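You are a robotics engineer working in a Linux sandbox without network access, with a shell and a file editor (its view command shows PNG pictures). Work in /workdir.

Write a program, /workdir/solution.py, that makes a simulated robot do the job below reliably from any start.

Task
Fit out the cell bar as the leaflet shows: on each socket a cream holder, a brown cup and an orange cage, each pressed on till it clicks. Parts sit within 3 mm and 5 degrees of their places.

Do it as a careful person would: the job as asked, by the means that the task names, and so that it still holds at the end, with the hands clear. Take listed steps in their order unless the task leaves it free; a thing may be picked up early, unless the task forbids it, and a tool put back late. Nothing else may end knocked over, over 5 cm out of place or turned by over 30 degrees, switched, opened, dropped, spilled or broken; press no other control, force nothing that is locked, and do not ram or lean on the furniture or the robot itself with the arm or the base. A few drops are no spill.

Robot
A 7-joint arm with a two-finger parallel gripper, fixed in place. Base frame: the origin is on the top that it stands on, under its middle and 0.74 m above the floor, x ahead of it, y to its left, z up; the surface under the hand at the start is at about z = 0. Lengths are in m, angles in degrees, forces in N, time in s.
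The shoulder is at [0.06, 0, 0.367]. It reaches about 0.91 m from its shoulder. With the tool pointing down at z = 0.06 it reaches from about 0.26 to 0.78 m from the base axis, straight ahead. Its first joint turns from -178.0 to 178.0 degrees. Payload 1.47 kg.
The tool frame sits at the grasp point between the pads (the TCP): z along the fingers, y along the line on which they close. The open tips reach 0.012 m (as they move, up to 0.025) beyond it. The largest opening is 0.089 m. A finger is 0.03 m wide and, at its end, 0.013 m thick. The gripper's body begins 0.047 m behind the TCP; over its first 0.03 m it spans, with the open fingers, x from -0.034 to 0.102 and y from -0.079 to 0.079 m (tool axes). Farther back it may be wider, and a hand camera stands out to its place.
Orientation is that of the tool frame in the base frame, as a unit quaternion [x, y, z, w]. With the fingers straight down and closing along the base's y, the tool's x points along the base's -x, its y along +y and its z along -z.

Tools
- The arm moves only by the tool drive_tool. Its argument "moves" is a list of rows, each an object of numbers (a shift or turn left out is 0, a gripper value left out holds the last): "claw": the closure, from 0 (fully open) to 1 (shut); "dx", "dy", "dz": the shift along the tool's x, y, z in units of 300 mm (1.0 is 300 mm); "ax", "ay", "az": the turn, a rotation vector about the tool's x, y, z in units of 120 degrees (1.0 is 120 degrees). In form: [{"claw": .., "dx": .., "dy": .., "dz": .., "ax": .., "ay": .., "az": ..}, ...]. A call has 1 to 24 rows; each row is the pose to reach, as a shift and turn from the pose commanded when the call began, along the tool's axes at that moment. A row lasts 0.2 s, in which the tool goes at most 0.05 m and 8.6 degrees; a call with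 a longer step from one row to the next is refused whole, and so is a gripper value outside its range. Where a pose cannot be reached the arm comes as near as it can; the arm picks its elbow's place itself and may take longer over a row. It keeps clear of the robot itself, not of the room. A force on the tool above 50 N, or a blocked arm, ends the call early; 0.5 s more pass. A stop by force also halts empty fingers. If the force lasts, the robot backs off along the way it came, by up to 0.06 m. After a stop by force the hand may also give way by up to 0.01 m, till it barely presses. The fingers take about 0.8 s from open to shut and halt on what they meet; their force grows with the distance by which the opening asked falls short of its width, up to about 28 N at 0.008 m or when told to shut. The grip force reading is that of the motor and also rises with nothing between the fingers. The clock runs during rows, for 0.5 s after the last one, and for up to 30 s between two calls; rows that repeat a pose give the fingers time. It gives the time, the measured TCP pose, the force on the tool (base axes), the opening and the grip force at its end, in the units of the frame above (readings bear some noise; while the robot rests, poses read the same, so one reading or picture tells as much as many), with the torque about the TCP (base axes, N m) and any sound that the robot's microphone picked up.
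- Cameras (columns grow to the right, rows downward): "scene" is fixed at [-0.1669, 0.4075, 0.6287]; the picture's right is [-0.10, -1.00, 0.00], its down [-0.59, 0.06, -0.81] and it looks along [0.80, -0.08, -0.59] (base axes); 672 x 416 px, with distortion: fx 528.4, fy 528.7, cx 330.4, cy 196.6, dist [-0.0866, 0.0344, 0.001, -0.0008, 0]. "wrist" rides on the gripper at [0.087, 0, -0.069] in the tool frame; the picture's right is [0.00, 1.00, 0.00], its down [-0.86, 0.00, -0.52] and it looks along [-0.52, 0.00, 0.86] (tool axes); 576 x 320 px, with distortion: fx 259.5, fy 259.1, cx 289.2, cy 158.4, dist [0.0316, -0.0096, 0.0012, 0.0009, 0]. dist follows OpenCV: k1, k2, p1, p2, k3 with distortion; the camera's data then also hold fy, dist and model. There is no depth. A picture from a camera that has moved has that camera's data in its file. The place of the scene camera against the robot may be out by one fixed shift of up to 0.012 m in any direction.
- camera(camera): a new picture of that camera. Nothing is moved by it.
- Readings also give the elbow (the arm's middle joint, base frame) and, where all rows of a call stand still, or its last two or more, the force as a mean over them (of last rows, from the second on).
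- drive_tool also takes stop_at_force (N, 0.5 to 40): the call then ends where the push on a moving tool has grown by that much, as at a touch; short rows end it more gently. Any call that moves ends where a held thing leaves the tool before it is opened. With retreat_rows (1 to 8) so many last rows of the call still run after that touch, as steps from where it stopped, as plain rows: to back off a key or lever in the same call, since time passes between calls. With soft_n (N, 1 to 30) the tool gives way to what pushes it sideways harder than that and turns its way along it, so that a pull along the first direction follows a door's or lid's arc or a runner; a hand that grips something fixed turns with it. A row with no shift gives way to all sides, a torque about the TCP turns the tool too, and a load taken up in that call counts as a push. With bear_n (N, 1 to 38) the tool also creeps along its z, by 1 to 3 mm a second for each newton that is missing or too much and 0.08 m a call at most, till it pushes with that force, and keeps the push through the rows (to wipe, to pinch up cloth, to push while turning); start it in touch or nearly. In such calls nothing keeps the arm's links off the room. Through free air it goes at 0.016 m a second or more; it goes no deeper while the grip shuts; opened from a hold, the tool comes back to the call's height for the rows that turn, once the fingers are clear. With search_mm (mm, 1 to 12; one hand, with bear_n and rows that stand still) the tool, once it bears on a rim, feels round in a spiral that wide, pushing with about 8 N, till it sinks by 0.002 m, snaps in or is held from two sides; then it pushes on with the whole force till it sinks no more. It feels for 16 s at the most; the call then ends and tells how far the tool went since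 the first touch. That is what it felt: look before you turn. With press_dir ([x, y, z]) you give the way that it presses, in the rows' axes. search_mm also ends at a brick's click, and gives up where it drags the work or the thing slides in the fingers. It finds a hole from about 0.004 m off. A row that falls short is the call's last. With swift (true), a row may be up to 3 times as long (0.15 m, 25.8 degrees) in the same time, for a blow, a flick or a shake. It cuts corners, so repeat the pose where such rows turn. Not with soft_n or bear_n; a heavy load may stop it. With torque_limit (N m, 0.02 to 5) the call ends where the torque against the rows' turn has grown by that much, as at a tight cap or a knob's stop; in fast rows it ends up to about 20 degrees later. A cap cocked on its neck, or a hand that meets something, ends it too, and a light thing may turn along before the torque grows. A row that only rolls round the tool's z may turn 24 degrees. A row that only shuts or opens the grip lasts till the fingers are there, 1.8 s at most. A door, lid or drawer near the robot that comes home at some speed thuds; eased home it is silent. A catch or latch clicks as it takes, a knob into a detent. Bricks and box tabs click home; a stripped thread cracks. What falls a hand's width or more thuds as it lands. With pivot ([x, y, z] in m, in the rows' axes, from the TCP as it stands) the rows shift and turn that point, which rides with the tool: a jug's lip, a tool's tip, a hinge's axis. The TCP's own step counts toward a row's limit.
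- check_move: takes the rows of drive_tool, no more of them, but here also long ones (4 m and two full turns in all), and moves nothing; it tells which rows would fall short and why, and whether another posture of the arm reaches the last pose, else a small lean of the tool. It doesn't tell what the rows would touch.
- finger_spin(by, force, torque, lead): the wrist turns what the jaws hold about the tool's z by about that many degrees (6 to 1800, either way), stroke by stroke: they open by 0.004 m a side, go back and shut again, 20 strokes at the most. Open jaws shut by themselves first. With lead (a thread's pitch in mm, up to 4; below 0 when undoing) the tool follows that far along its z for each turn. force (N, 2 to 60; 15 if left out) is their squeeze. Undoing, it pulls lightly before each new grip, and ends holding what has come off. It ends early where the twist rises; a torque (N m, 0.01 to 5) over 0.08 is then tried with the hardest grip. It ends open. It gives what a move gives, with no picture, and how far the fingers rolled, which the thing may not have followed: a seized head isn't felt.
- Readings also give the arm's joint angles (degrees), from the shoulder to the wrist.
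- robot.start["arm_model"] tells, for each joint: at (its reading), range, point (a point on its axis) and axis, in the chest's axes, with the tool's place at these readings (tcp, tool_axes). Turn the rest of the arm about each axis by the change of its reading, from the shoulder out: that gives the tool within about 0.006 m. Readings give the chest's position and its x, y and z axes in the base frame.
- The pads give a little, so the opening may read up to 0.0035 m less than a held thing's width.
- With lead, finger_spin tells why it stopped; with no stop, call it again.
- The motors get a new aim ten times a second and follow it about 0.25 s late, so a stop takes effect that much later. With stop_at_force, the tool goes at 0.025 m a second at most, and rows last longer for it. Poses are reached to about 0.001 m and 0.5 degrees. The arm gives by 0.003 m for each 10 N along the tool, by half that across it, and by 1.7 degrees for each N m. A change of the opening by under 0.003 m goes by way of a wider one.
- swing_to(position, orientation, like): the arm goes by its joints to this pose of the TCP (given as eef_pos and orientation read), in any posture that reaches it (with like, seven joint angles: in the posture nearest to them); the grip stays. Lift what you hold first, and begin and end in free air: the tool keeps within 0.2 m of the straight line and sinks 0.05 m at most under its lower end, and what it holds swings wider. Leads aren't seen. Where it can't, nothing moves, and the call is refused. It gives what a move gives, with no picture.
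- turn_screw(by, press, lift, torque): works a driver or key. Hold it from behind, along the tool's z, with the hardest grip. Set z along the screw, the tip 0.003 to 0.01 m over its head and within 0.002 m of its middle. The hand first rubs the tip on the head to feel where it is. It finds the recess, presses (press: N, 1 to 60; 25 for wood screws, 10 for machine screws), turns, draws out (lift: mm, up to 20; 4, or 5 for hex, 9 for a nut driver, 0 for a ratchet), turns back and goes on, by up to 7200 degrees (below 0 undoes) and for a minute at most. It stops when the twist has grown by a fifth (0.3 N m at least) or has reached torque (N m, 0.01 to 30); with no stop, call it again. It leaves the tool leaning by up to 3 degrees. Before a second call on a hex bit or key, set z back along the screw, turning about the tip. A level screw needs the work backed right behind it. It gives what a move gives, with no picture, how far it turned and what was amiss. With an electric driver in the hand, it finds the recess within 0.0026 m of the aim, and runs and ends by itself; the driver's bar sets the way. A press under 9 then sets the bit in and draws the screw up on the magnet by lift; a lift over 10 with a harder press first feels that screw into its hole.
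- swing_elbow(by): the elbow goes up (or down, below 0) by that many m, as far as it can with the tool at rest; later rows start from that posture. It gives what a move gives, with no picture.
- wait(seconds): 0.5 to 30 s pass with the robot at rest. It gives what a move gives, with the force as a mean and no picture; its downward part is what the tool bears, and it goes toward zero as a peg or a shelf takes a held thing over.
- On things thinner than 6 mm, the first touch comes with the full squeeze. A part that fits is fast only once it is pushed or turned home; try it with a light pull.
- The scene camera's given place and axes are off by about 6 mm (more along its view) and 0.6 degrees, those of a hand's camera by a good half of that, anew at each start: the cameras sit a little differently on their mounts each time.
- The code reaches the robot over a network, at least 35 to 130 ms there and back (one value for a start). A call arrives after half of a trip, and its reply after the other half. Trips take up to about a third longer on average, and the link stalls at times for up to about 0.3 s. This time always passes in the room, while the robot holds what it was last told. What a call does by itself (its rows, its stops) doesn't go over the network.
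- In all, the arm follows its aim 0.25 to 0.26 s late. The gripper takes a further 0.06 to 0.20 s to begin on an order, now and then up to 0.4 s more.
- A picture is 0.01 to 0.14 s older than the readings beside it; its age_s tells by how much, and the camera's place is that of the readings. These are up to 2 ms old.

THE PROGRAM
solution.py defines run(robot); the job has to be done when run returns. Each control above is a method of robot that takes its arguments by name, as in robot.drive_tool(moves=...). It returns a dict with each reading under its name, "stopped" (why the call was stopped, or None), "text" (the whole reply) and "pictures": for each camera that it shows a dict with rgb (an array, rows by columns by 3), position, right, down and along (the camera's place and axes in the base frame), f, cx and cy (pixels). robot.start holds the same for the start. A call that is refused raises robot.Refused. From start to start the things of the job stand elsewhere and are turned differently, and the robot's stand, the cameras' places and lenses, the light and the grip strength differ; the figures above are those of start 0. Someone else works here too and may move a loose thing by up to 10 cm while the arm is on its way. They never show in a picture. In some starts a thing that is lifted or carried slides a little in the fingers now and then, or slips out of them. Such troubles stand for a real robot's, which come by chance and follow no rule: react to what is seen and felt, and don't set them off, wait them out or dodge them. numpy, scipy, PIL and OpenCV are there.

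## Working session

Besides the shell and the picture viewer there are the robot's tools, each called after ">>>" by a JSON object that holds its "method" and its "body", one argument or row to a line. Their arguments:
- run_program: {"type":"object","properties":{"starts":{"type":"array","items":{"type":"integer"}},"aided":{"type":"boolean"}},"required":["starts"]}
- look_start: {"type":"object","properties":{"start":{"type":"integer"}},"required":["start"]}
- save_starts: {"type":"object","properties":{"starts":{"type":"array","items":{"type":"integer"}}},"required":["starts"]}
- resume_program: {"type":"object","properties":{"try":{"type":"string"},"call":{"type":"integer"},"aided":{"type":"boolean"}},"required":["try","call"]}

Start 0 reads:
t: 0.0
eef_pos: [0.3058, 0.3627, 0.3614]
orientation: [0.0, 1.0, 0.0, 0.0]
force: [-0.9, -0.2, 0.5]
wrist_torque: [0.02, -0.01, -0.01]
finger_gap: 0.0888
grasp_force: 0.1
joint angles: [49.7, -7.2, 5.9, 119.1, 0.8, 68.1, -124.7]
elbow: [0.0673, 0.0133, 0.665]
chest position: [0.0001, 0.0, 0.3671]
chest axes: [[1.0, -0.0002, 0.0], [0.0002, 1.0, 0.0], [0.0, 0.0, 1.0]]
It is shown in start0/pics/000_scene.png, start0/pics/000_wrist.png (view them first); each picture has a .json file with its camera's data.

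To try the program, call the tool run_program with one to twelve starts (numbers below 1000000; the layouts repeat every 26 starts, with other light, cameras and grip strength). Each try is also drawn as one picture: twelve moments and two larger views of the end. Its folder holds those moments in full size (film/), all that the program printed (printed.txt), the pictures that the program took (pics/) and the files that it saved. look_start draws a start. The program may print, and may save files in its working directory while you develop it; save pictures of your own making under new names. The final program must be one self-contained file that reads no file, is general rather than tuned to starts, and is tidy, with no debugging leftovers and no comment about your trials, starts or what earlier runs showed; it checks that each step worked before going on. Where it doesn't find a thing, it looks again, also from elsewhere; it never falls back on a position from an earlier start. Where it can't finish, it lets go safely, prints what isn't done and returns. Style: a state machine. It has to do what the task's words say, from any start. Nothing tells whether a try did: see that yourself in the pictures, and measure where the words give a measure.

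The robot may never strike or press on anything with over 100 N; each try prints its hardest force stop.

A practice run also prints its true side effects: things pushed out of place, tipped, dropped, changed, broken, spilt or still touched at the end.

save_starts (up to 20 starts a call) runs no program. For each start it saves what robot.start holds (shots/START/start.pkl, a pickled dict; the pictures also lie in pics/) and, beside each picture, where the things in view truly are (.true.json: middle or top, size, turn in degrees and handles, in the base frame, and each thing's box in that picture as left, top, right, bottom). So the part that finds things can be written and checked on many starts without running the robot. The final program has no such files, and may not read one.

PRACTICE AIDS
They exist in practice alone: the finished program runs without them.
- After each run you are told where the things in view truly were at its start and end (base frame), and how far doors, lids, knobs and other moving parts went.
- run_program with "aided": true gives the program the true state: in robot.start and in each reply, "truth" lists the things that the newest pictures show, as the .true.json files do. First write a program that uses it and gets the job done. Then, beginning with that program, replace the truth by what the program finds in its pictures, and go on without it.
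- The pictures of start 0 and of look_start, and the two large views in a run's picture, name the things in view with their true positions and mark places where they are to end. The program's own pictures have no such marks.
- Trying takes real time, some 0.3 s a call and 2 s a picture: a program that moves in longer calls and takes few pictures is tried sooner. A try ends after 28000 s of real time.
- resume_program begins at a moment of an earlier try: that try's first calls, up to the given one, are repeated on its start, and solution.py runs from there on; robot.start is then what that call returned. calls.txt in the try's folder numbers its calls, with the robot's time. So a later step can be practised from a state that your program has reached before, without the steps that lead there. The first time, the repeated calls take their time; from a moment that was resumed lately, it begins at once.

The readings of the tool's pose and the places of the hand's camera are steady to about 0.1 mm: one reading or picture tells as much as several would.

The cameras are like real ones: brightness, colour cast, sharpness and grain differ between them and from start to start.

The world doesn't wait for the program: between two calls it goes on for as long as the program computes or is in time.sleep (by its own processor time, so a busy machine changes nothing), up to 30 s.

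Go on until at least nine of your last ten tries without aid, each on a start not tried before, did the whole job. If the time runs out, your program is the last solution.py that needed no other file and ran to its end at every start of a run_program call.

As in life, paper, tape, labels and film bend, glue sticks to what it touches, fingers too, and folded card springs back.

```bash
cd /workdir; ls -laR . | head -50; cat start0/pics/*.json; nproc; free -g; python3 -c "import cv2, numpy, scipy; print(cv2.__version__, numpy.__version__, scipy.__version__)"
```

```text
.:
total 16
drwxr-xr-x  4 agent agent 4096 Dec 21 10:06 .
drwxr-xr-x 22 root  root  4096 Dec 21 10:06 ..
drwxr-xr-x  2 agent agent 4096 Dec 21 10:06 pics
drwxr-xr-x  3 agent agent 4096 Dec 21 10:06 start0

./pics:
total 8
drwxr-xr-x 2 agent agent 4096 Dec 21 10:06 .
drwxr-xr-x 4 agent agent 4096 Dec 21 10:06 ..

./start0:
total 12
drwxr-xr-x 3 agent agent 4096 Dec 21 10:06 .
drwxr-xr-x 4 agent agent 4096 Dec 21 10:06 ..
drwxr-xr-x 2 agent agent 4096 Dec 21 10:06 pics

./start0/pics:
total 588
drwxr-xr-x 2 agent agent   4096 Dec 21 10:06 .
drwxr-xr-x 3 agent agent   4096 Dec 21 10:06 ..
-rw-r--r-- 1 agent agent    278 Jan  1  1970 000_scene.json
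-rw-r--r-- 1 agent agent 352238 Jan  1  1970 000_scene.png
-rw-r--r-- 1 agent agent    270 Jan  1  1970 000_wrist.json
-rw-r--r-- 1 agent agent 232996 Jan  1  1970 000_wrist.png
{"position": [-0.1669, 0.4075, 0.6287], "right": [-0.0966, -0.9953, 0.0], "down": [-0.5883, 0.0571, -0.8066], "along": [0.8028, -0.0779, -0.5911], "f": 528.4, "cx": 330.4, "cy": 196.6, "fy": 528.7, "dist": [-0.0866, 0.0344, 0.001, -0.0008, 0], "model": "radial", "age_s": 0.114}{"position": [0.2193, 0.3622, 0.431], "right": [-0.0003, 1.0, -0.0], "down": [0.8561, 0.0002, 0.5167], "along": [0.5167, 0.0001, -0.8561], "f": 259.5, "cx": 289.2, "cy": 158.4, "fy": 259.1, "dist": [0.0316, -0.0096, 0.0012, 0.0009, 0], "model": "radial", "age_s": 0.098}2
               total        used        free      shared  buff/cache   available
Mem:               3           0           3           0           0           3
Swap:              0           0           0
4.12.0 2.3.5 1.16.1
```

View /workdir/start0/pics/000_scene.png

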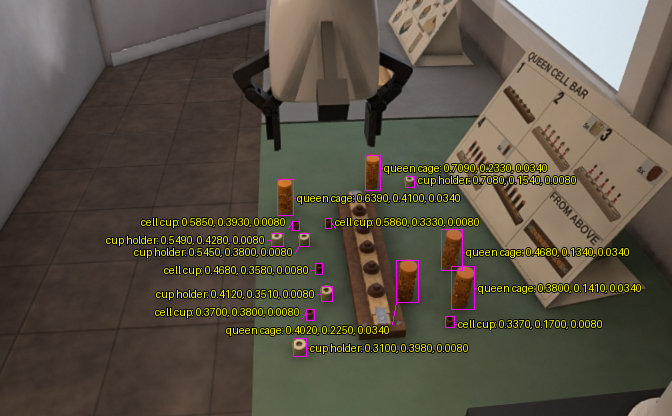

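View /workdir/start0/pics/000_wrist.png

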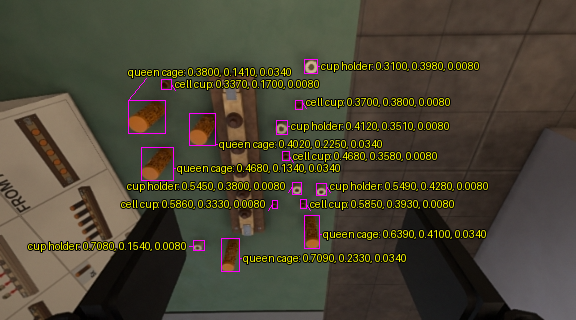

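>>> {"method": "save_starts", "body": {
  "starts": [0,1,2,3,4,5,6,7,8,9,10,11,12]
}}

```text
shots/0: start.pkl, pics/000_scene.true.json, pics/000_wrist.true.json
shots/1: start.pkl, pics/000_scene.true.json, pics/000_wrist.true.json
shots/2: start.pkl, pics/000_scene.true.json, pics/000_wrist.true.json
shots/3: start.pkl, pics/000_scene.true.json, pics/000_wrist.true.json
shots/4: start.pkl, pics/000_scene.true.json, pics/000_wrist.true.json
shots/5: start.pkl, pics/000_scene.true.json, pics/000_wrist.true.json
shots/6: start.pkl, pics/000_scene.true.json, pics/000_wrist.true.json
shots/7: start.pkl, pics/000_scene.true.json, pics/000_wrist.true.json
shots/8: start.pkl, pics/000_scene.true.json, pics/000_wrist.true.json
shots/9: start.pkl, pics/000_scene.true.json, pics/000_wrist.true.json
shots/10: start.pkl, pics/000_scene.true.json, pics/000_wrist.true.json
shots/11: start.pkl, pics/000_scene.true.json, pics/000_wrist.true.json
shots/12: start.pkl, pics/000_scene.true.json, pics/000_wrist.true.json
```

```bash
cd /workdir; ls shots/0 shots/0/pics; cat shots/0/pics/000_scene.true.json; echo; python3 -c "
import pickle
d=pickle.load(open('shots/0/start.pkl','rb'))
for k,v in d.items():
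    if k=='pictures':
        for c,p in v.items():
            print(c,{a:(b.shape if hasattr(b,'shape') and a=='rgb' else b) for a,b in p.items()})
    else: print(k,repr(v))
"
```

```text
shots/0:
pics
start.pkl

shots/0/pics:
000_scene.json
000_scene.png
000_scene.true.json
000_wrist.json
000_wrist.png
000_wrist.true.json
{"time_s": 0.0, "things": [{"name": "cup holder", "centre": [0.545, 0.38, 0.008], "size": [0.019, 0.019, 0.016], "yaw": -24.0, "tilt": 0, "foot_top_z": [0.0, 0.016], "box": [299, 233, 309, 246]}, {"name": "cell cup", "centre": [0.585, 0.393, 0.008], "size": [0.012, 0.012, 0.015], "yaw": 147.0, "tilt": 0, "foot_top_z": [0.0, 0.015], "box": [292, 221, 299, 230]}, {"name": "queen cage", "centre": [0.468, 0.134, 0.034], "size": [0.027, 0.027, 0.068], "yaw": 178.0, "tilt": 0, "foot_top_z": [0.0, 0.068], "box": [441, 229, 462, 270]}, {"name": "cup holder", "centre": [0.549, 0.428, 0.008], "size": [0.019, 0.019, 0.016], "yaw": -23.0, "tilt": 0, "foot_top_z": [0.0, 0.016], "box": [271, 233, 283, 246]}, {"name": "cell cup", "centre": [0.586, 0.333, 0.008], "size": [0.012, 0.012, 0.015], "yaw": -85.0, "tilt": 0, "foot_top_z": [0.0, 0.015], "box": [325, 218, 331, 228]}, {"name": "queen cage", "centre": [0.639, 0.41, 0.034], "size": [0.027, 0.027, 0.068], "yaw": 154.0, "tilt": 0, "foot_top_z": [0.0, 0.068], "box": [277, 179, 293, 215]}, {"name": "cup holder", "centre": [0.708, 0.154, 0.008], "size": [0.019, 0.019, 0.016], "yaw": 67.0, "tilt": 0, "foot_top_z": [0.0, 0.016], "box": [405, 176, 414, 187]}, {"name": "cell cup", "centre": [0.37, 0.38, 0.008], "size": [0.012, 0.012, 0.015], "yaw": -106.0, "tilt": 0, "foot_top_z": [0.0, 0.015], "box": [306, 309, 314, 320]}, {"name": "queen cage", "centre": [0.709, 0.233, 0.034], "size": [0.027, 0.027, 0.068], "yaw": -163.0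, "tilt": 0, "foot_top_z": [0.0, 0.068], "box": [365, 155, 380, 190]}, {"name": "cup holder", "centre": [0.412, 0.351, 0.008], "size": [0.019, 0.019, 0.016], "yaw": 153.0, "tilt": 0, "foot_top_z": [0.0, 0.016], "box": [321, 286, 332, 301]}, {"name": "cell cup", "centre": [0.337, 0.17, 0.008], "size": [0.012, 0.012, 0.015], "yaw": 132.0, "tilt": 0, "foot_top_z": [0.0, 0.015], "box": [445, 316, 454, 327]}, {"name": "queen cage", "centre": [0.402, 0.225, 0.034], "size": [0.027, 0.027, 0.068], "yaw": -94.0, "tilt": 0, "foot_top_z": [0.0, 0.068], "box": [396, 260, 418, 302]}, {"name": "cup holder", "centre": [0.31, 0.398, 0.008], "size": [0.019, 0.019, 0.016], "yaw": -125.0, "tilt": 0, "foot_top_z": [0.0, 0.016], "box": [293, 338, 306, 356]}, {"name": "cell cup", "centre": [0.468, 0.358, 0.008], "size": [0.012, 0.012, 0.015], "yaw": 25.0, "tilt": 0, "foot_top_z": [0.0, 0.015], "box": [315, 263, 322, 274]}, {"name": "queen cage", "centre": [0.38, 0.141, 0.034], "size": [0.027, 0.027, 0.068], "yaw": -126.0, "tilt": 0, "foot_top_z": [0.0, 0.068], "box": [451, 266, 474, 309]}]}
stopped None
text 't: 0.0\neef_pos: [0.3058, 0.3627, 0.3614]\norientation: [0.0, 1.0, 0.0, 0.0]\nforce: [-0.9, -0.2, 0.5]\nwrist_torque: [0.02, -0.01, -0.01]\nfinger_gap: 0.0888\ngrasp_force: 0.1\njoint angles: [49.7, -7.2, 5.9, 119.1, 0.8, 68.1, -124.7]\nelbow: [0.0673, 0.0133, 0.665]\nchest position: [0.0001, 0.0, 0.3671]\nchest axes: [[1.0, -0.0002, 0.0], [0.0002, 1.0, 0.0], [0.0, 0.0, 1.0]]'
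t 0.0
eef_pos [0.3058, 0.3627, 0.3614]
orientation [0.0, 1.0, 0.0, 0.0]
force [-0.9, -0.2, 0.5]
wrist_torque [0.02, -0.01, -0.01]
finger_gap 0.0888
grasp_force 0.1
joint angles [49.7, -7.2, 5.9, 119.1, 0.8, 68.1, -124.7]
elbow [0.0673, 0.0133, 0.665]
chest position [0.0001, 0.0, 0.3671]
chest axes [[1.0, -0.0002, 0.0], [0.0002, 1.0, 0.0], [0.0, 0.0, 1.0]]
scene {'position': array([-0.1669,  0.4075,  0.6287]), 'right': array([-0.0966, -0.9953,  0.    ]), 'down': array([-0.5883,  0.0571, -0.8066]), 'along': array([ 0.8028, -0.0779, -0.5911]), 'f': 528.4, 'cx': 330.4, 'cy': 196.6, 'fy': 528.7, 'dist': array([-0.0866,  0.0344,  0.001 , -0.0008,  0.    ]), 'model': 'radial', 'age_s': 0.114, 'rgb': (416, 672, 3)}
wrist {'position': array([0.2193, 0.3622, 0.431 ]), 'right': array([-3.e-04,  1.e+00, -0.e+00]), 'down': array([8.561e-01, 2.000e-04, 5.167e-01]), 'along': array([ 5.167e-01,  1.000e-04, -8.561e-01]), 'f': 259.5, 'cx': 289.2, 'cy': 158.4, 'fy': 259.1, 'dist': array([ 0.0316, -0.0096,  0.0012,  0.0009,  0.    ]), 'model': 'radial', 'age_s': 0.098, 'rgb': (320, 576, 3)}
arm_model {'at': [49.69, -7.23, 5.89, 119.14, 0.8, 68.06, -124.75], 'range': [[-175.0, 175.0], [-116.0, 118.0], [-175.0, 175.0], [-3.0, 181.0], [-175.0, 175.0], [-95.0, 178.0], [-175.0, 175.0]], 'point': [[0.06, 0.0, 0.0], [0.06, 0.0, 0.0], [0.0361, -0.0281, 0.2907], [0.0655, 0.0149, 0.2973], [0.2623, 0.3003, 0.2412], [0.2623, 0.3003, 0.2412], [0.3056, 0.3627, 0.1442]], 'axis': [[0.0, 0.0, 1.0], [-0.7626, 0.6469, 0.0], [-0.0814, -0.096, 0.992], [-0.8244, 0.5658, -0.0129], [0.5289, 0.762, -0.3736], [-0.8215, 0.5702, 0.0], [0.0, 0.0001, -1.0]], 'slides': [False, False, False, False, False, False, False], 'tcp': [0.3056, 0.3627, -0.0056], 'tool_axes': [[-1.0, 0.0003, 0.0], [0.0003, 1.0, 0.0001], [0.0, 0.0001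, -1.0]]}
```

```bash
cd /workdir; mkdir -p v; python3 -c "
import cv2,pickle
d=pickle.load(open('shots/0/start.pkl','rb'))
im=d['pictures']['scene']['rgb'][:,:,::-1]
cv2.imwrite('v/a.png',cv2.resize(im[40:330,440:672],None,fx=4,fy=4,interpolation=cv2.INTER_CUBIC))
cv2.imwrite('v/b.png',cv2.resize(im[140:370,250:490],None,fx=5,fy=5,interpolation=cv2.INTER_CUBIC))
"
```

```text
(no output)
```

View /workdir/v/a.png

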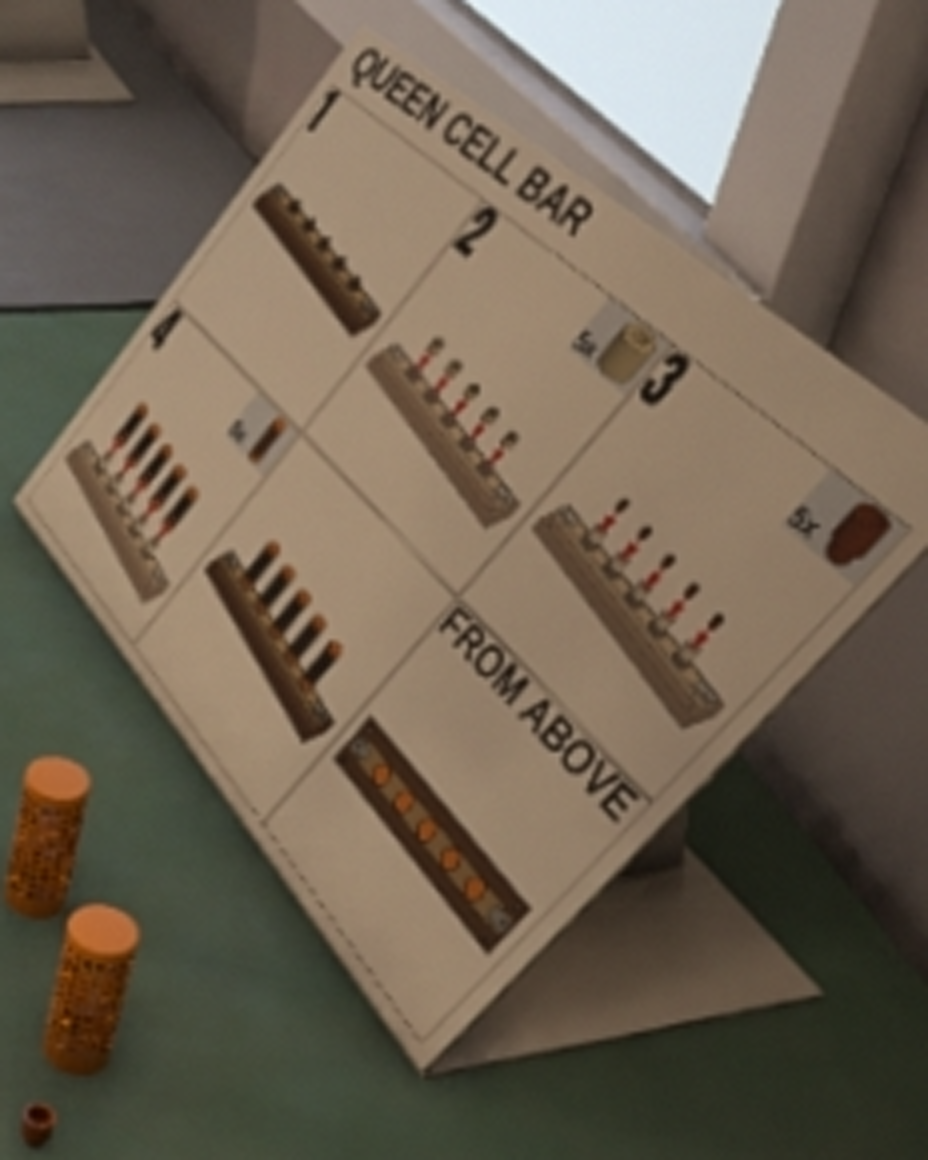

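View /workdir/v/b.png

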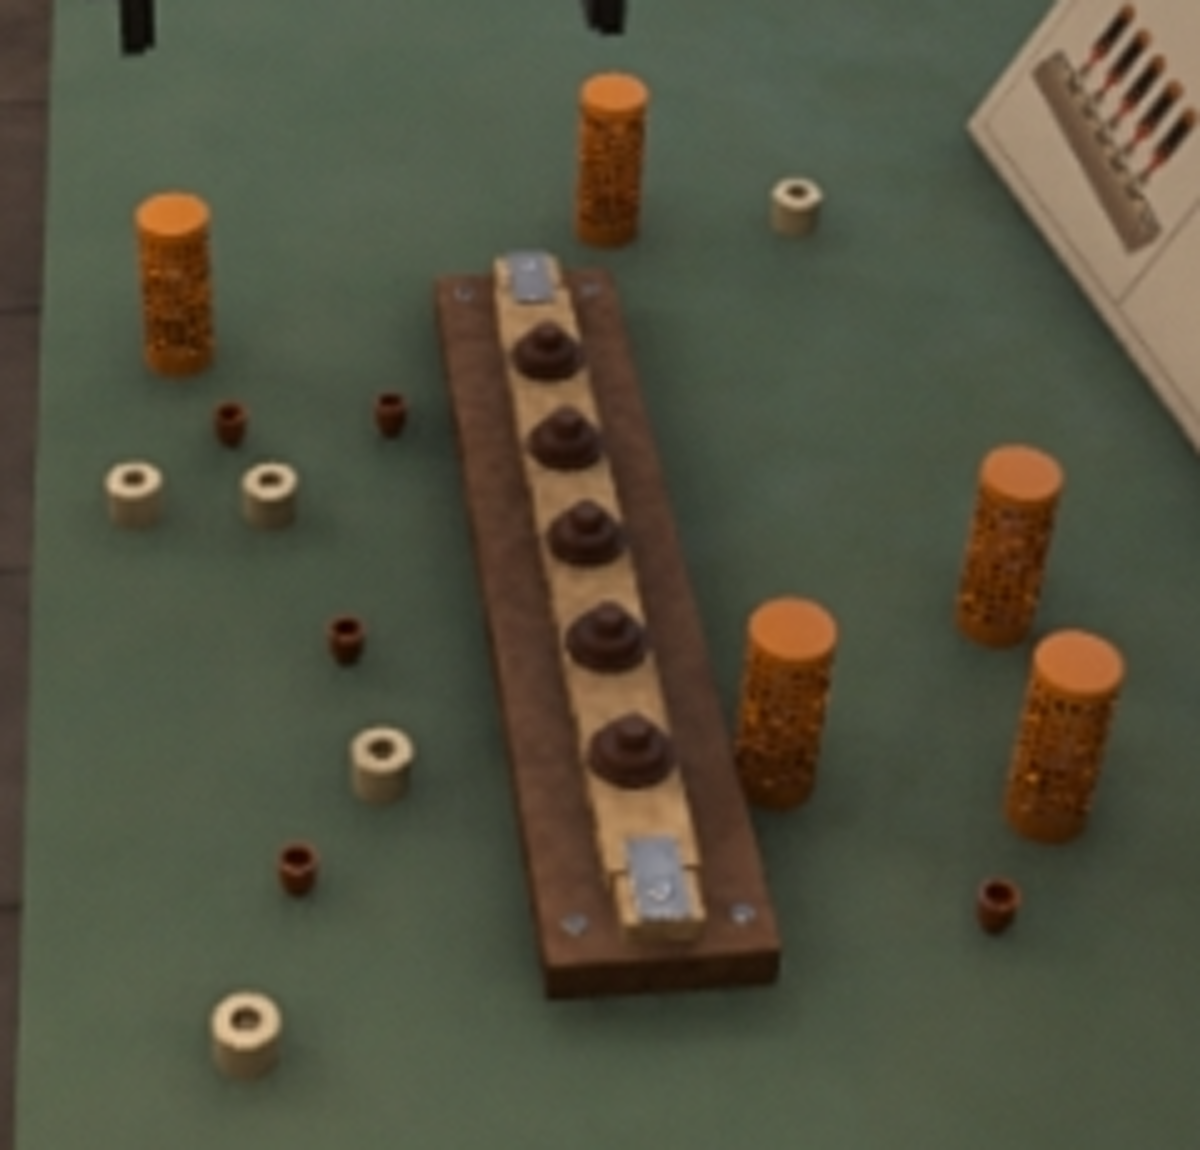

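>>> {"method": "save_starts", "body": {
  "starts": [13,14,15,16,17,18,19,20,21,22,23,24,25]
}}

```text
shots/13: start.pkl, pics/000_scene.true.json, pics/000_wrist.true.json
shots/14: start.pkl, pics/000_scene.true.json, pics/000_wrist.true.json
shots/15: start.pkl, pics/000_scene.true.json, pics/000_wrist.true.json
shots/16: start.pkl, pics/000_scene.true.json, pics/000_wrist.true.json
shots/17: start.pkl, pics/000_scene.true.json, pics/000_wrist.true.json
shots/18: start.pkl, pics/000_scene.true.json, pics/000_wrist.true.json
shots/19: start.pkl, pics/000_scene.true.json, pics/000_wrist.true.json
shots/20: start.pkl, pics/000_scene.true.json, pics/000_wrist.true.json
shots/21: start.pkl, pics/000_scene.true.json, pics/000_wrist.true.json
shots/22: start.pkl, pics/000_scene.true.json, pics/000_wrist.true.json
shots/23: start.pkl, pics/000_scene.true.json, pics/000_wrist.true.json
shots/24: start.pkl, pics/000_scene.true.json, pics/000_wrist.true.json
shots/25: start.pkl, pics/000_scene.true.json, pics/000_wrist.true.json
```

```bash
cd /workdir; cat > mont.py <<'E'
import cv2,pickle,numpy as np,sys
def mont(ims,cols):
    h=max(i.shape[0] for i in ims); w=max(i.shape[1] for i in ims)
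    rows=(len(ims)+cols-1)//cols
    M=np.zeros((rows*h,cols*w,3),np.uint8)
    for k,i in enumerate(ims):
        M[k//cols*h:k//cols*h+i.shape[0],k%cols*w:k%cols*w+i.shape[1]]=i
    return M
E
python3 -c "
from mont import *
for n,rg in enumerate([range(1,10),range(10,19),range(19,26)]):
    ims=[]
    for s in rg:
        d=pickle.load(open(f'shots/{s}/start.pkl','rb'))
        im=d['pictures']['scene']['rgb'][:,:,::-1].copy()
        cv2.putText(im,str(s),(5,25),0,0.9,(0,255,255),2)
        ims.append(im)
    cv2.imwrite(f'v/m{n}.png',mont(ims,3))
"
```

```text
(no output)
```

View /workdir/v/m0.png

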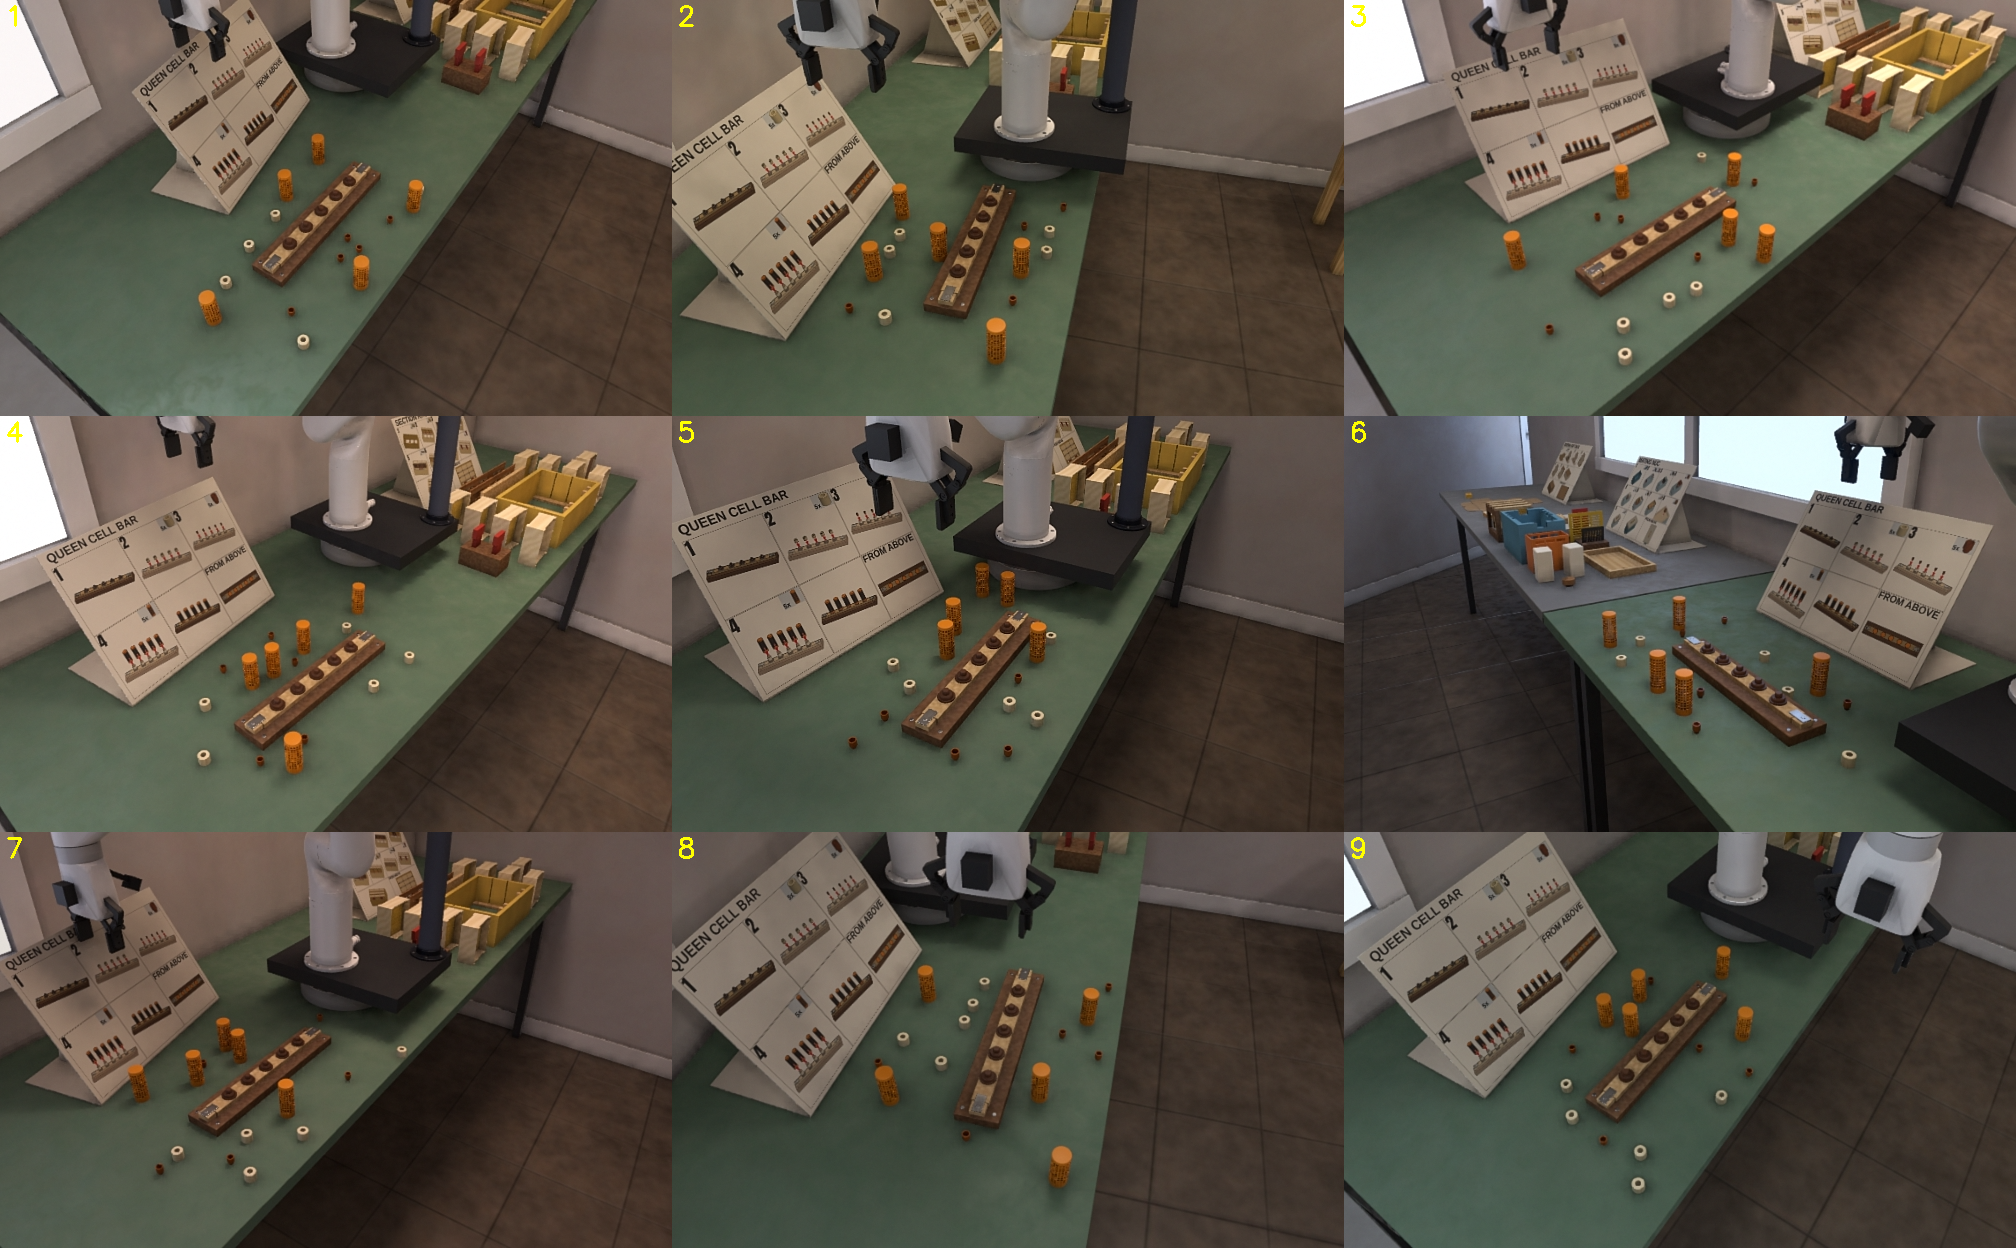

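```bash
cd /workdir; python3 -c "
from mont import *
import json
ims=[]
for s in range(10,26):
    d=pickle.load(open(f'shots/{s}/start.pkl','rb'))
    im=d['pictures']['scene']['rgb'][:,:,::-1].copy()
    cv2.putText(im,str(s),(5,25),0,0.9,(0,255,255),2)
    ims.append(cv2.resize(im,None,fx=.72,fy=.72,interpolation=cv2.INTER_AREA))
cv2.imwrite(f'v/m1.png',mont(ims,4))
ims=[]
for s in range(0,20):
    d=pickle.load(open(f'shots/{s}/start.pkl','rb'))
    im=d['pictures']['wrist']['rgb'][:,:,::-1].copy()
    cv2.putText(im,str(s),(5,25),0,0.9,(0,255,255),2)
    ims.append(cv2.resize(im,None,fx=.8,fy=.8,interpolation=cv2.INTER_AREA))
cv2.imwrite(f'v/m2.png',mont(ims,4))
np.set_printoptions(precision=3,suppress=True,linewidth=200)
for s in range(26):
    d=pickle.load(open(f'shots/{s}/start.pkl','rb'))
    T=json.load(open(f'shots/{s}/pics/000_scene.true.json'))['things']
    W=json.load(open(f'shots/{s}/pics/000_wrist.true.json'))['things']
    A={ (t['name'],tuple(t['centre'])):t for t in T+W}
    P=np.array([k[1] for k in A])
    r=np.hypot(P[:,0],P[:,1])
    D=np.linalg.norm(P[:,None,:2]-P[None,:,:2],axis=2)+np.eye(len(P))
    w=d['pictures']['wrist']
    print(s,d['eef_pos'],np.array(d['orientation']),len(T),len(W),len(A),set(t['name'] for t in T+W)-{'cup holder','cell cup','queen cage'},'x',P[:,0].min(),P[:,0].max(),'y',P[:,1].min(),P[:,1].max(),'z',min(t['foot_top_z'][0] for t in A.values()),'r %.3f %.3f dmin %.3f'%(r.min(),r.max(),D.min()),w['f'],w['rgb'].shape,d['chest position'],set(tuple(t['size']) for t in A.values()))
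"
```

```text
0 [0.3058, 0.3627, 0.3614] [0. 1. 0. 0.] 15 15 15 set() x 0.31 0.709 y 0.134 0.428 z 0.0 r 0.377 0.759 dmin 0.042 259.5 (320, 576, 3) [0.0001, 0.0, 0.3671] {(0.012, 0.012, 0.015), (0.027, 0.027, 0.068), (0.019, 0.019, 0.016)}
1 [0.4628, -0.0184, 0.2852] [-0.001  1.     0.     0.   ] 15 15 15 {'cell bar leaflet'} x 0.347 0.776 y -0.032 0.421 z 0.0 r 0.384 0.834 dmin 0.034 259.5 (320, 576, 3) [-0.0001, 0.0, 0.367] {(0.012, 0.012, 0.015), (0.42, 0.193, 0.265), (0.027, 0.027, 0.068), (0.019, 0.019, 0.016)}
2 [0.426, -0.1804, 0.3422] [0. 1. 0. 0.] 15 15 15 {'cell bar leaflet'} x 0.193 0.566 y -0.333 0.11 z 0.0 r 0.222 0.571 dmin 0.048 259.5 (320, 576, 3) [-0.0001, -0.0001, 0.367] {(0.012, 0.012, 0.015), (0.42, 0.193, 0.265), (0.027, 0.027, 0.068), (0.019, 0.019, 0.016)}
3 [0.0038, -0.5264, 0.3211] [0.001 1.    0.    0.   ] 16 16 16 {'cell bar leaflet'} x -0.103 0.389 y -0.711 -0.186 z 0.0 r 0.216 0.762 dmin 0.045 259.5 (320, 576, 3) [0.0001, 0.0001, 0.3669] {(0.012, 0.012, 0.015), (0.42, 0.193, 0.265), (0.027, 0.027, 0.068), (0.019, 0.019, 0.016)}
4 [0.4579, -0.0687, 0.3557] [0. 1. 0. 0.] 16 16 16 {'cell bar leaflet'} x 0.249 0.734 y -0.064 0.369 z 0.0 r 0.309 0.777 dmin 0.046 259.5 (320, 576, 3) [-0.0002, -0.0001, 0.3671] {(0.012, 0.012, 0.015), (0.42, 0.193, 0.265), (0.027, 0.027, 0.068), (0.019, 0.019, 0.016)}
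5 [0.4672, 0.0288, 0.3107] [0.001 1.    0.    0.   ] 16 16 16 {'cell bar leaflet'} x 0.167 0.617 y -0.248 0.208 z 0.0 r 0.173 0.617 dmin 0.052 259.5 (320, 576, 3) [-0.0001, 0.0001, 0.3669] {(0.012, 0.012, 0.015), (0.42, 0.193, 0.265), (0.027, 0.027, 0.068), (0.019, 0.019, 0.016)}
6 [0.4606, -0.0473, 0.3345] [0. 1. 0. 0.] 16 16 16 {'cell bar leaflet'} x 0.202 0.713 y -0.113 0.361 z 0.0 r 0.295 0.783 dmin 0.045 259.5 (320, 576, 3) [0.0, 0.0001, 0.367] {(0.012, 0.012, 0.015), (0.42, 0.193, 0.265), (0.027, 0.027, 0.068), (0.019, 0.019, 0.016)}
7 [0.4806, -0.2324, 0.252] [0. 1. 0. 0.] 16 16 16 {'cell bar leaflet'} x 0.16 0.669 y -0.266 0.252 z 0.0 r 0.164 0.675 dmin 0.040 259.5 (320, 576, 3) [0.0, 0.0001, 0.3671] {(0.012, 0.012, 0.015), (0.42, 0.193, 0.265), (0.027, 0.027, 0.068), (0.019, 0.019, 0.016)}
8 [0.4015, 0.2566, 0.2601] [0. 1. 0. 0.] 16 16 16 {'cell bar leaflet'} x 0.215 0.617 y -0.056 0.436 z 0.0 r 0.334 0.741 dmin 0.044 259.5 (320, 576, 3) [0.0001, 0.0001, 0.3671] {(0.012, 0.012, 0.015), (0.42, 0.193, 0.265), (0.027, 0.027, 0.068), (0.019, 0.019, 0.016)}
9 [0.3409, 0.3409, 0.3097] [0. 1. 0. 0.] 15 15 15 set() x 0.215 0.677 y -0.052 0.236 z 0.0 r 0.224 0.707 dmin 0.044 259.5 (320, 576, 3) [0.0002, -0.0, 0.3668] {(0.012, 0.012, 0.015), (0.027, 0.027, 0.068), (0.019, 0.019, 0.016)}
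10 [0.4229, 0.1178, 0.3283] [0. 1. 0. 0.] 16 16 16 {'cell bar leaflet'} x 0.3 0.661 y -0.255 0.224 z 0.0 r 0.300 0.664 dmin 0.040 259.5 (320, 576, 3) [0.0002, -0.0001, 0.3668] {(0.012, 0.012, 0.015), (0.42, 0.193, 0.265), (0.027, 0.027, 0.068), (0.019, 0.019, 0.016)}
11 [0.339, 0.1476, 0.3567] [0. 1. 0. 0.] 15 15 15 set() x 0.202 0.649 y -0.237 0.102 z 0.0 r 0.270 0.651 dmin 0.050 259.5 (320, 576, 3) [-0.0002, -0.0001, 0.3669] {(0.012, 0.012, 0.015), (0.027, 0.027, 0.068), (0.019, 0.019, 0.016)}
12 [0.2638, 0.3327, 0.2903] [0. 1. 0. 0.] 15 15 15 set() x 0.202 0.721 y -0.083 0.229 z 0.0 r 0.223 0.734 dmin 0.045 259.5 (320, 576, 3) [0.0, -0.0001, 0.367] {(0.012, 0.012, 0.015), (0.027, 0.027, 0.068), (0.019, 0.019, 0.016)}
13 [0.4183, 0.1175, 0.3397] [0. 1. 0. 0.] 15 15 15 set() x 0.202 0.693 y -0.139 0.169 z 0.0 r 0.202 0.707 dmin 0.042 259.5 (320, 576, 3) [0.0, 0.0, 0.3669] {(0.012, 0.012, 0.015), (0.027, 0.027, 0.068), (0.019, 0.019, 0.016)}
14 [0.4843, 0.0117, 0.3128] [0.001 1.    0.    0.   ] 16 16 16 {'cell bar leaflet'} x 0.223 0.687 y -0.2 0.24 z 0.0 r 0.223 0.706 dmin 0.044 259.5 (320, 576, 3) [0.0, -0.0002, 0.3669] {(0.012, 0.012, 0.015), (0.42, 0.193, 0.265), (0.027, 0.027, 0.068), (0.019, 0.019, 0.016)}
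15 [0.3317, 0.3368, 0.2748] [0. 1. 0. 0.] 15 15 15 set() x 0.169 0.576 y -0.113 0.171 z 0.0 r 0.169 0.587 dmin 0.045 259.5 (320, 576, 3) [0.0001, -0.0001, 0.3672] {(0.012, 0.012, 0.015), (0.027, 0.027, 0.068), (0.019, 0.019, 0.016)}
16 [0.4127, 0.1372, 0.3616] [0. 1. 0. 0.] 15 15 15 set() x 0.097 0.593 y -0.241 0.054 z 0.0 r 0.179 0.595 dmin 0.046 259.5 (320, 576, 3) [-0.0001, -0.0, 0.3671] {(0.012, 0.012, 0.015), (0.027, 0.027, 0.068), (0.019, 0.019, 0.016)}
17 [0.4318, -0.1666, 0.3095] [0. 1. 0. 0.] 16 16 16 {'cell bar leaflet'} x 0.209 0.662 y -0.364 0.141 z 0.0 r 0.236 0.663 dmin 0.041 259.5 (320, 576, 3) [-0.0001, -0.0, 0.367] {(0.012, 0.012, 0.015), (0.42, 0.193, 0.265), (0.027, 0.027, 0.068), (0.019, 0.019, 0.016)}
18 [0.4366, -0.1536, 0.3429] [0. 1. 0. 0.] 16 16 16 {'cell bar leaflet'} x 0.201 0.696 y -0.355 0.146 z 0.0 r 0.215 0.701 dmin 0.042 259.5 (320, 576, 3) [0.0, 0.0, 0.3668] {(0.012, 0.012, 0.015), (0.42, 0.193, 0.265), (0.027, 0.027, 0.068), (0.019, 0.019, 0.016)}
19 [0.2617, 0.3945, 0.3071] [0. 1. 0. 0.] 16 16 16 {'cell bar leaflet'} x -0.024 0.43 y 0.296 0.731 z 0.0 r 0.310 0.808 dmin 0.033 259.5 (320, 576, 3) [0.0001, 0.0001, 0.367] {(0.012, 0.012, 0.015), (0.42, 0.193, 0.265), (0.027, 0.027, 0.068), (0.019, 0.019, 0.016)}
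20 [0.4872, -0.219, 0.282] [0. 1. 0. 0.] 16 16 16 {'cell bar leaflet'} x 0.265 0.638 y -0.363 0.135 z 0.0 r 0.273 0.645 dmin 0.035 259.5 (320, 576, 3) [0.0, -0.0, 0.367] {(0.012, 0.012, 0.015), (0.42, 0.193, 0.265), (0.027, 0.027, 0.068), (0.019, 0.019, 0.016)}
21 [0.2559, 0.2881, 0.3169] [0. 1. 0. 0.] 15 15 15 set() x 0.248 0.801 y 0.127 0.423 z 0.0 r 0.318 0.882 dmin 0.041 259.5 (320, 576, 3) [0.0, 0.0002, 0.3669] {(0.012, 0.012, 0.015), (0.027, 0.027, 0.068), (0.019, 0.019, 0.016)}
22 [0.4044, 0.0069, 0.3612] [0.    1.    0.    0.001] 15 15 15 set() x 0.251 0.677 y -0.257 0.06 z 0.0 r 0.303 0.687 dmin 0.042 259.5 (320, 576, 3) [0.0001, -0.0001, 0.367] {(0.012, 0.012, 0.015), (0.027, 0.027, 0.068), (0.019, 0.019, 0.016)}
23 [0.3911, 0.0233, 0.3494] [0. 1. 0. 0.] 16 16 16 {'cell bar leaflet'} x 0.278 0.612 y -0.317 0.172 z 0.0 r 0.309 0.627 dmin 0.043 259.5 (320, 576, 3) [0.0002, -0.0, 0.367] {(0.012, 0.012, 0.015), (0.42, 0.193, 0.265), (0.027, 0.027, 0.068), (0.019, 0.019, 0.016)}
24 [0.4502, -0.1081, 0.3051] [0. 1. 0. 0.] 16 16 16 {'cell bar leaflet'} x 0.199 0.6 y -0.247 0.223 z 0.0 r 0.205 0.626 dmin 0.045 259.5 (320, 576, 3) [-0.0, -0.0001, 0.3672] {(0.012, 0.012, 0.015), (0.42, 0.193, 0.265), (0.027, 0.027, 0.068), (0.019, 0.019, 0.016)}
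25 [0.4333, 0.1712, 0.3337] [0. 1. 0. 0.] 15 15 15 set() x 0.249 0.64 y -0.147 0.208 z 0.0 r 0.289 0.645 dmin 0.047 259.5 (320, 576, 3) [-0.0001, -0.0, 0.367] {(0.012, 0.012, 0.015), (0.027, 0.027, 0.068), (0.019, 0.019, 0.016)}
```

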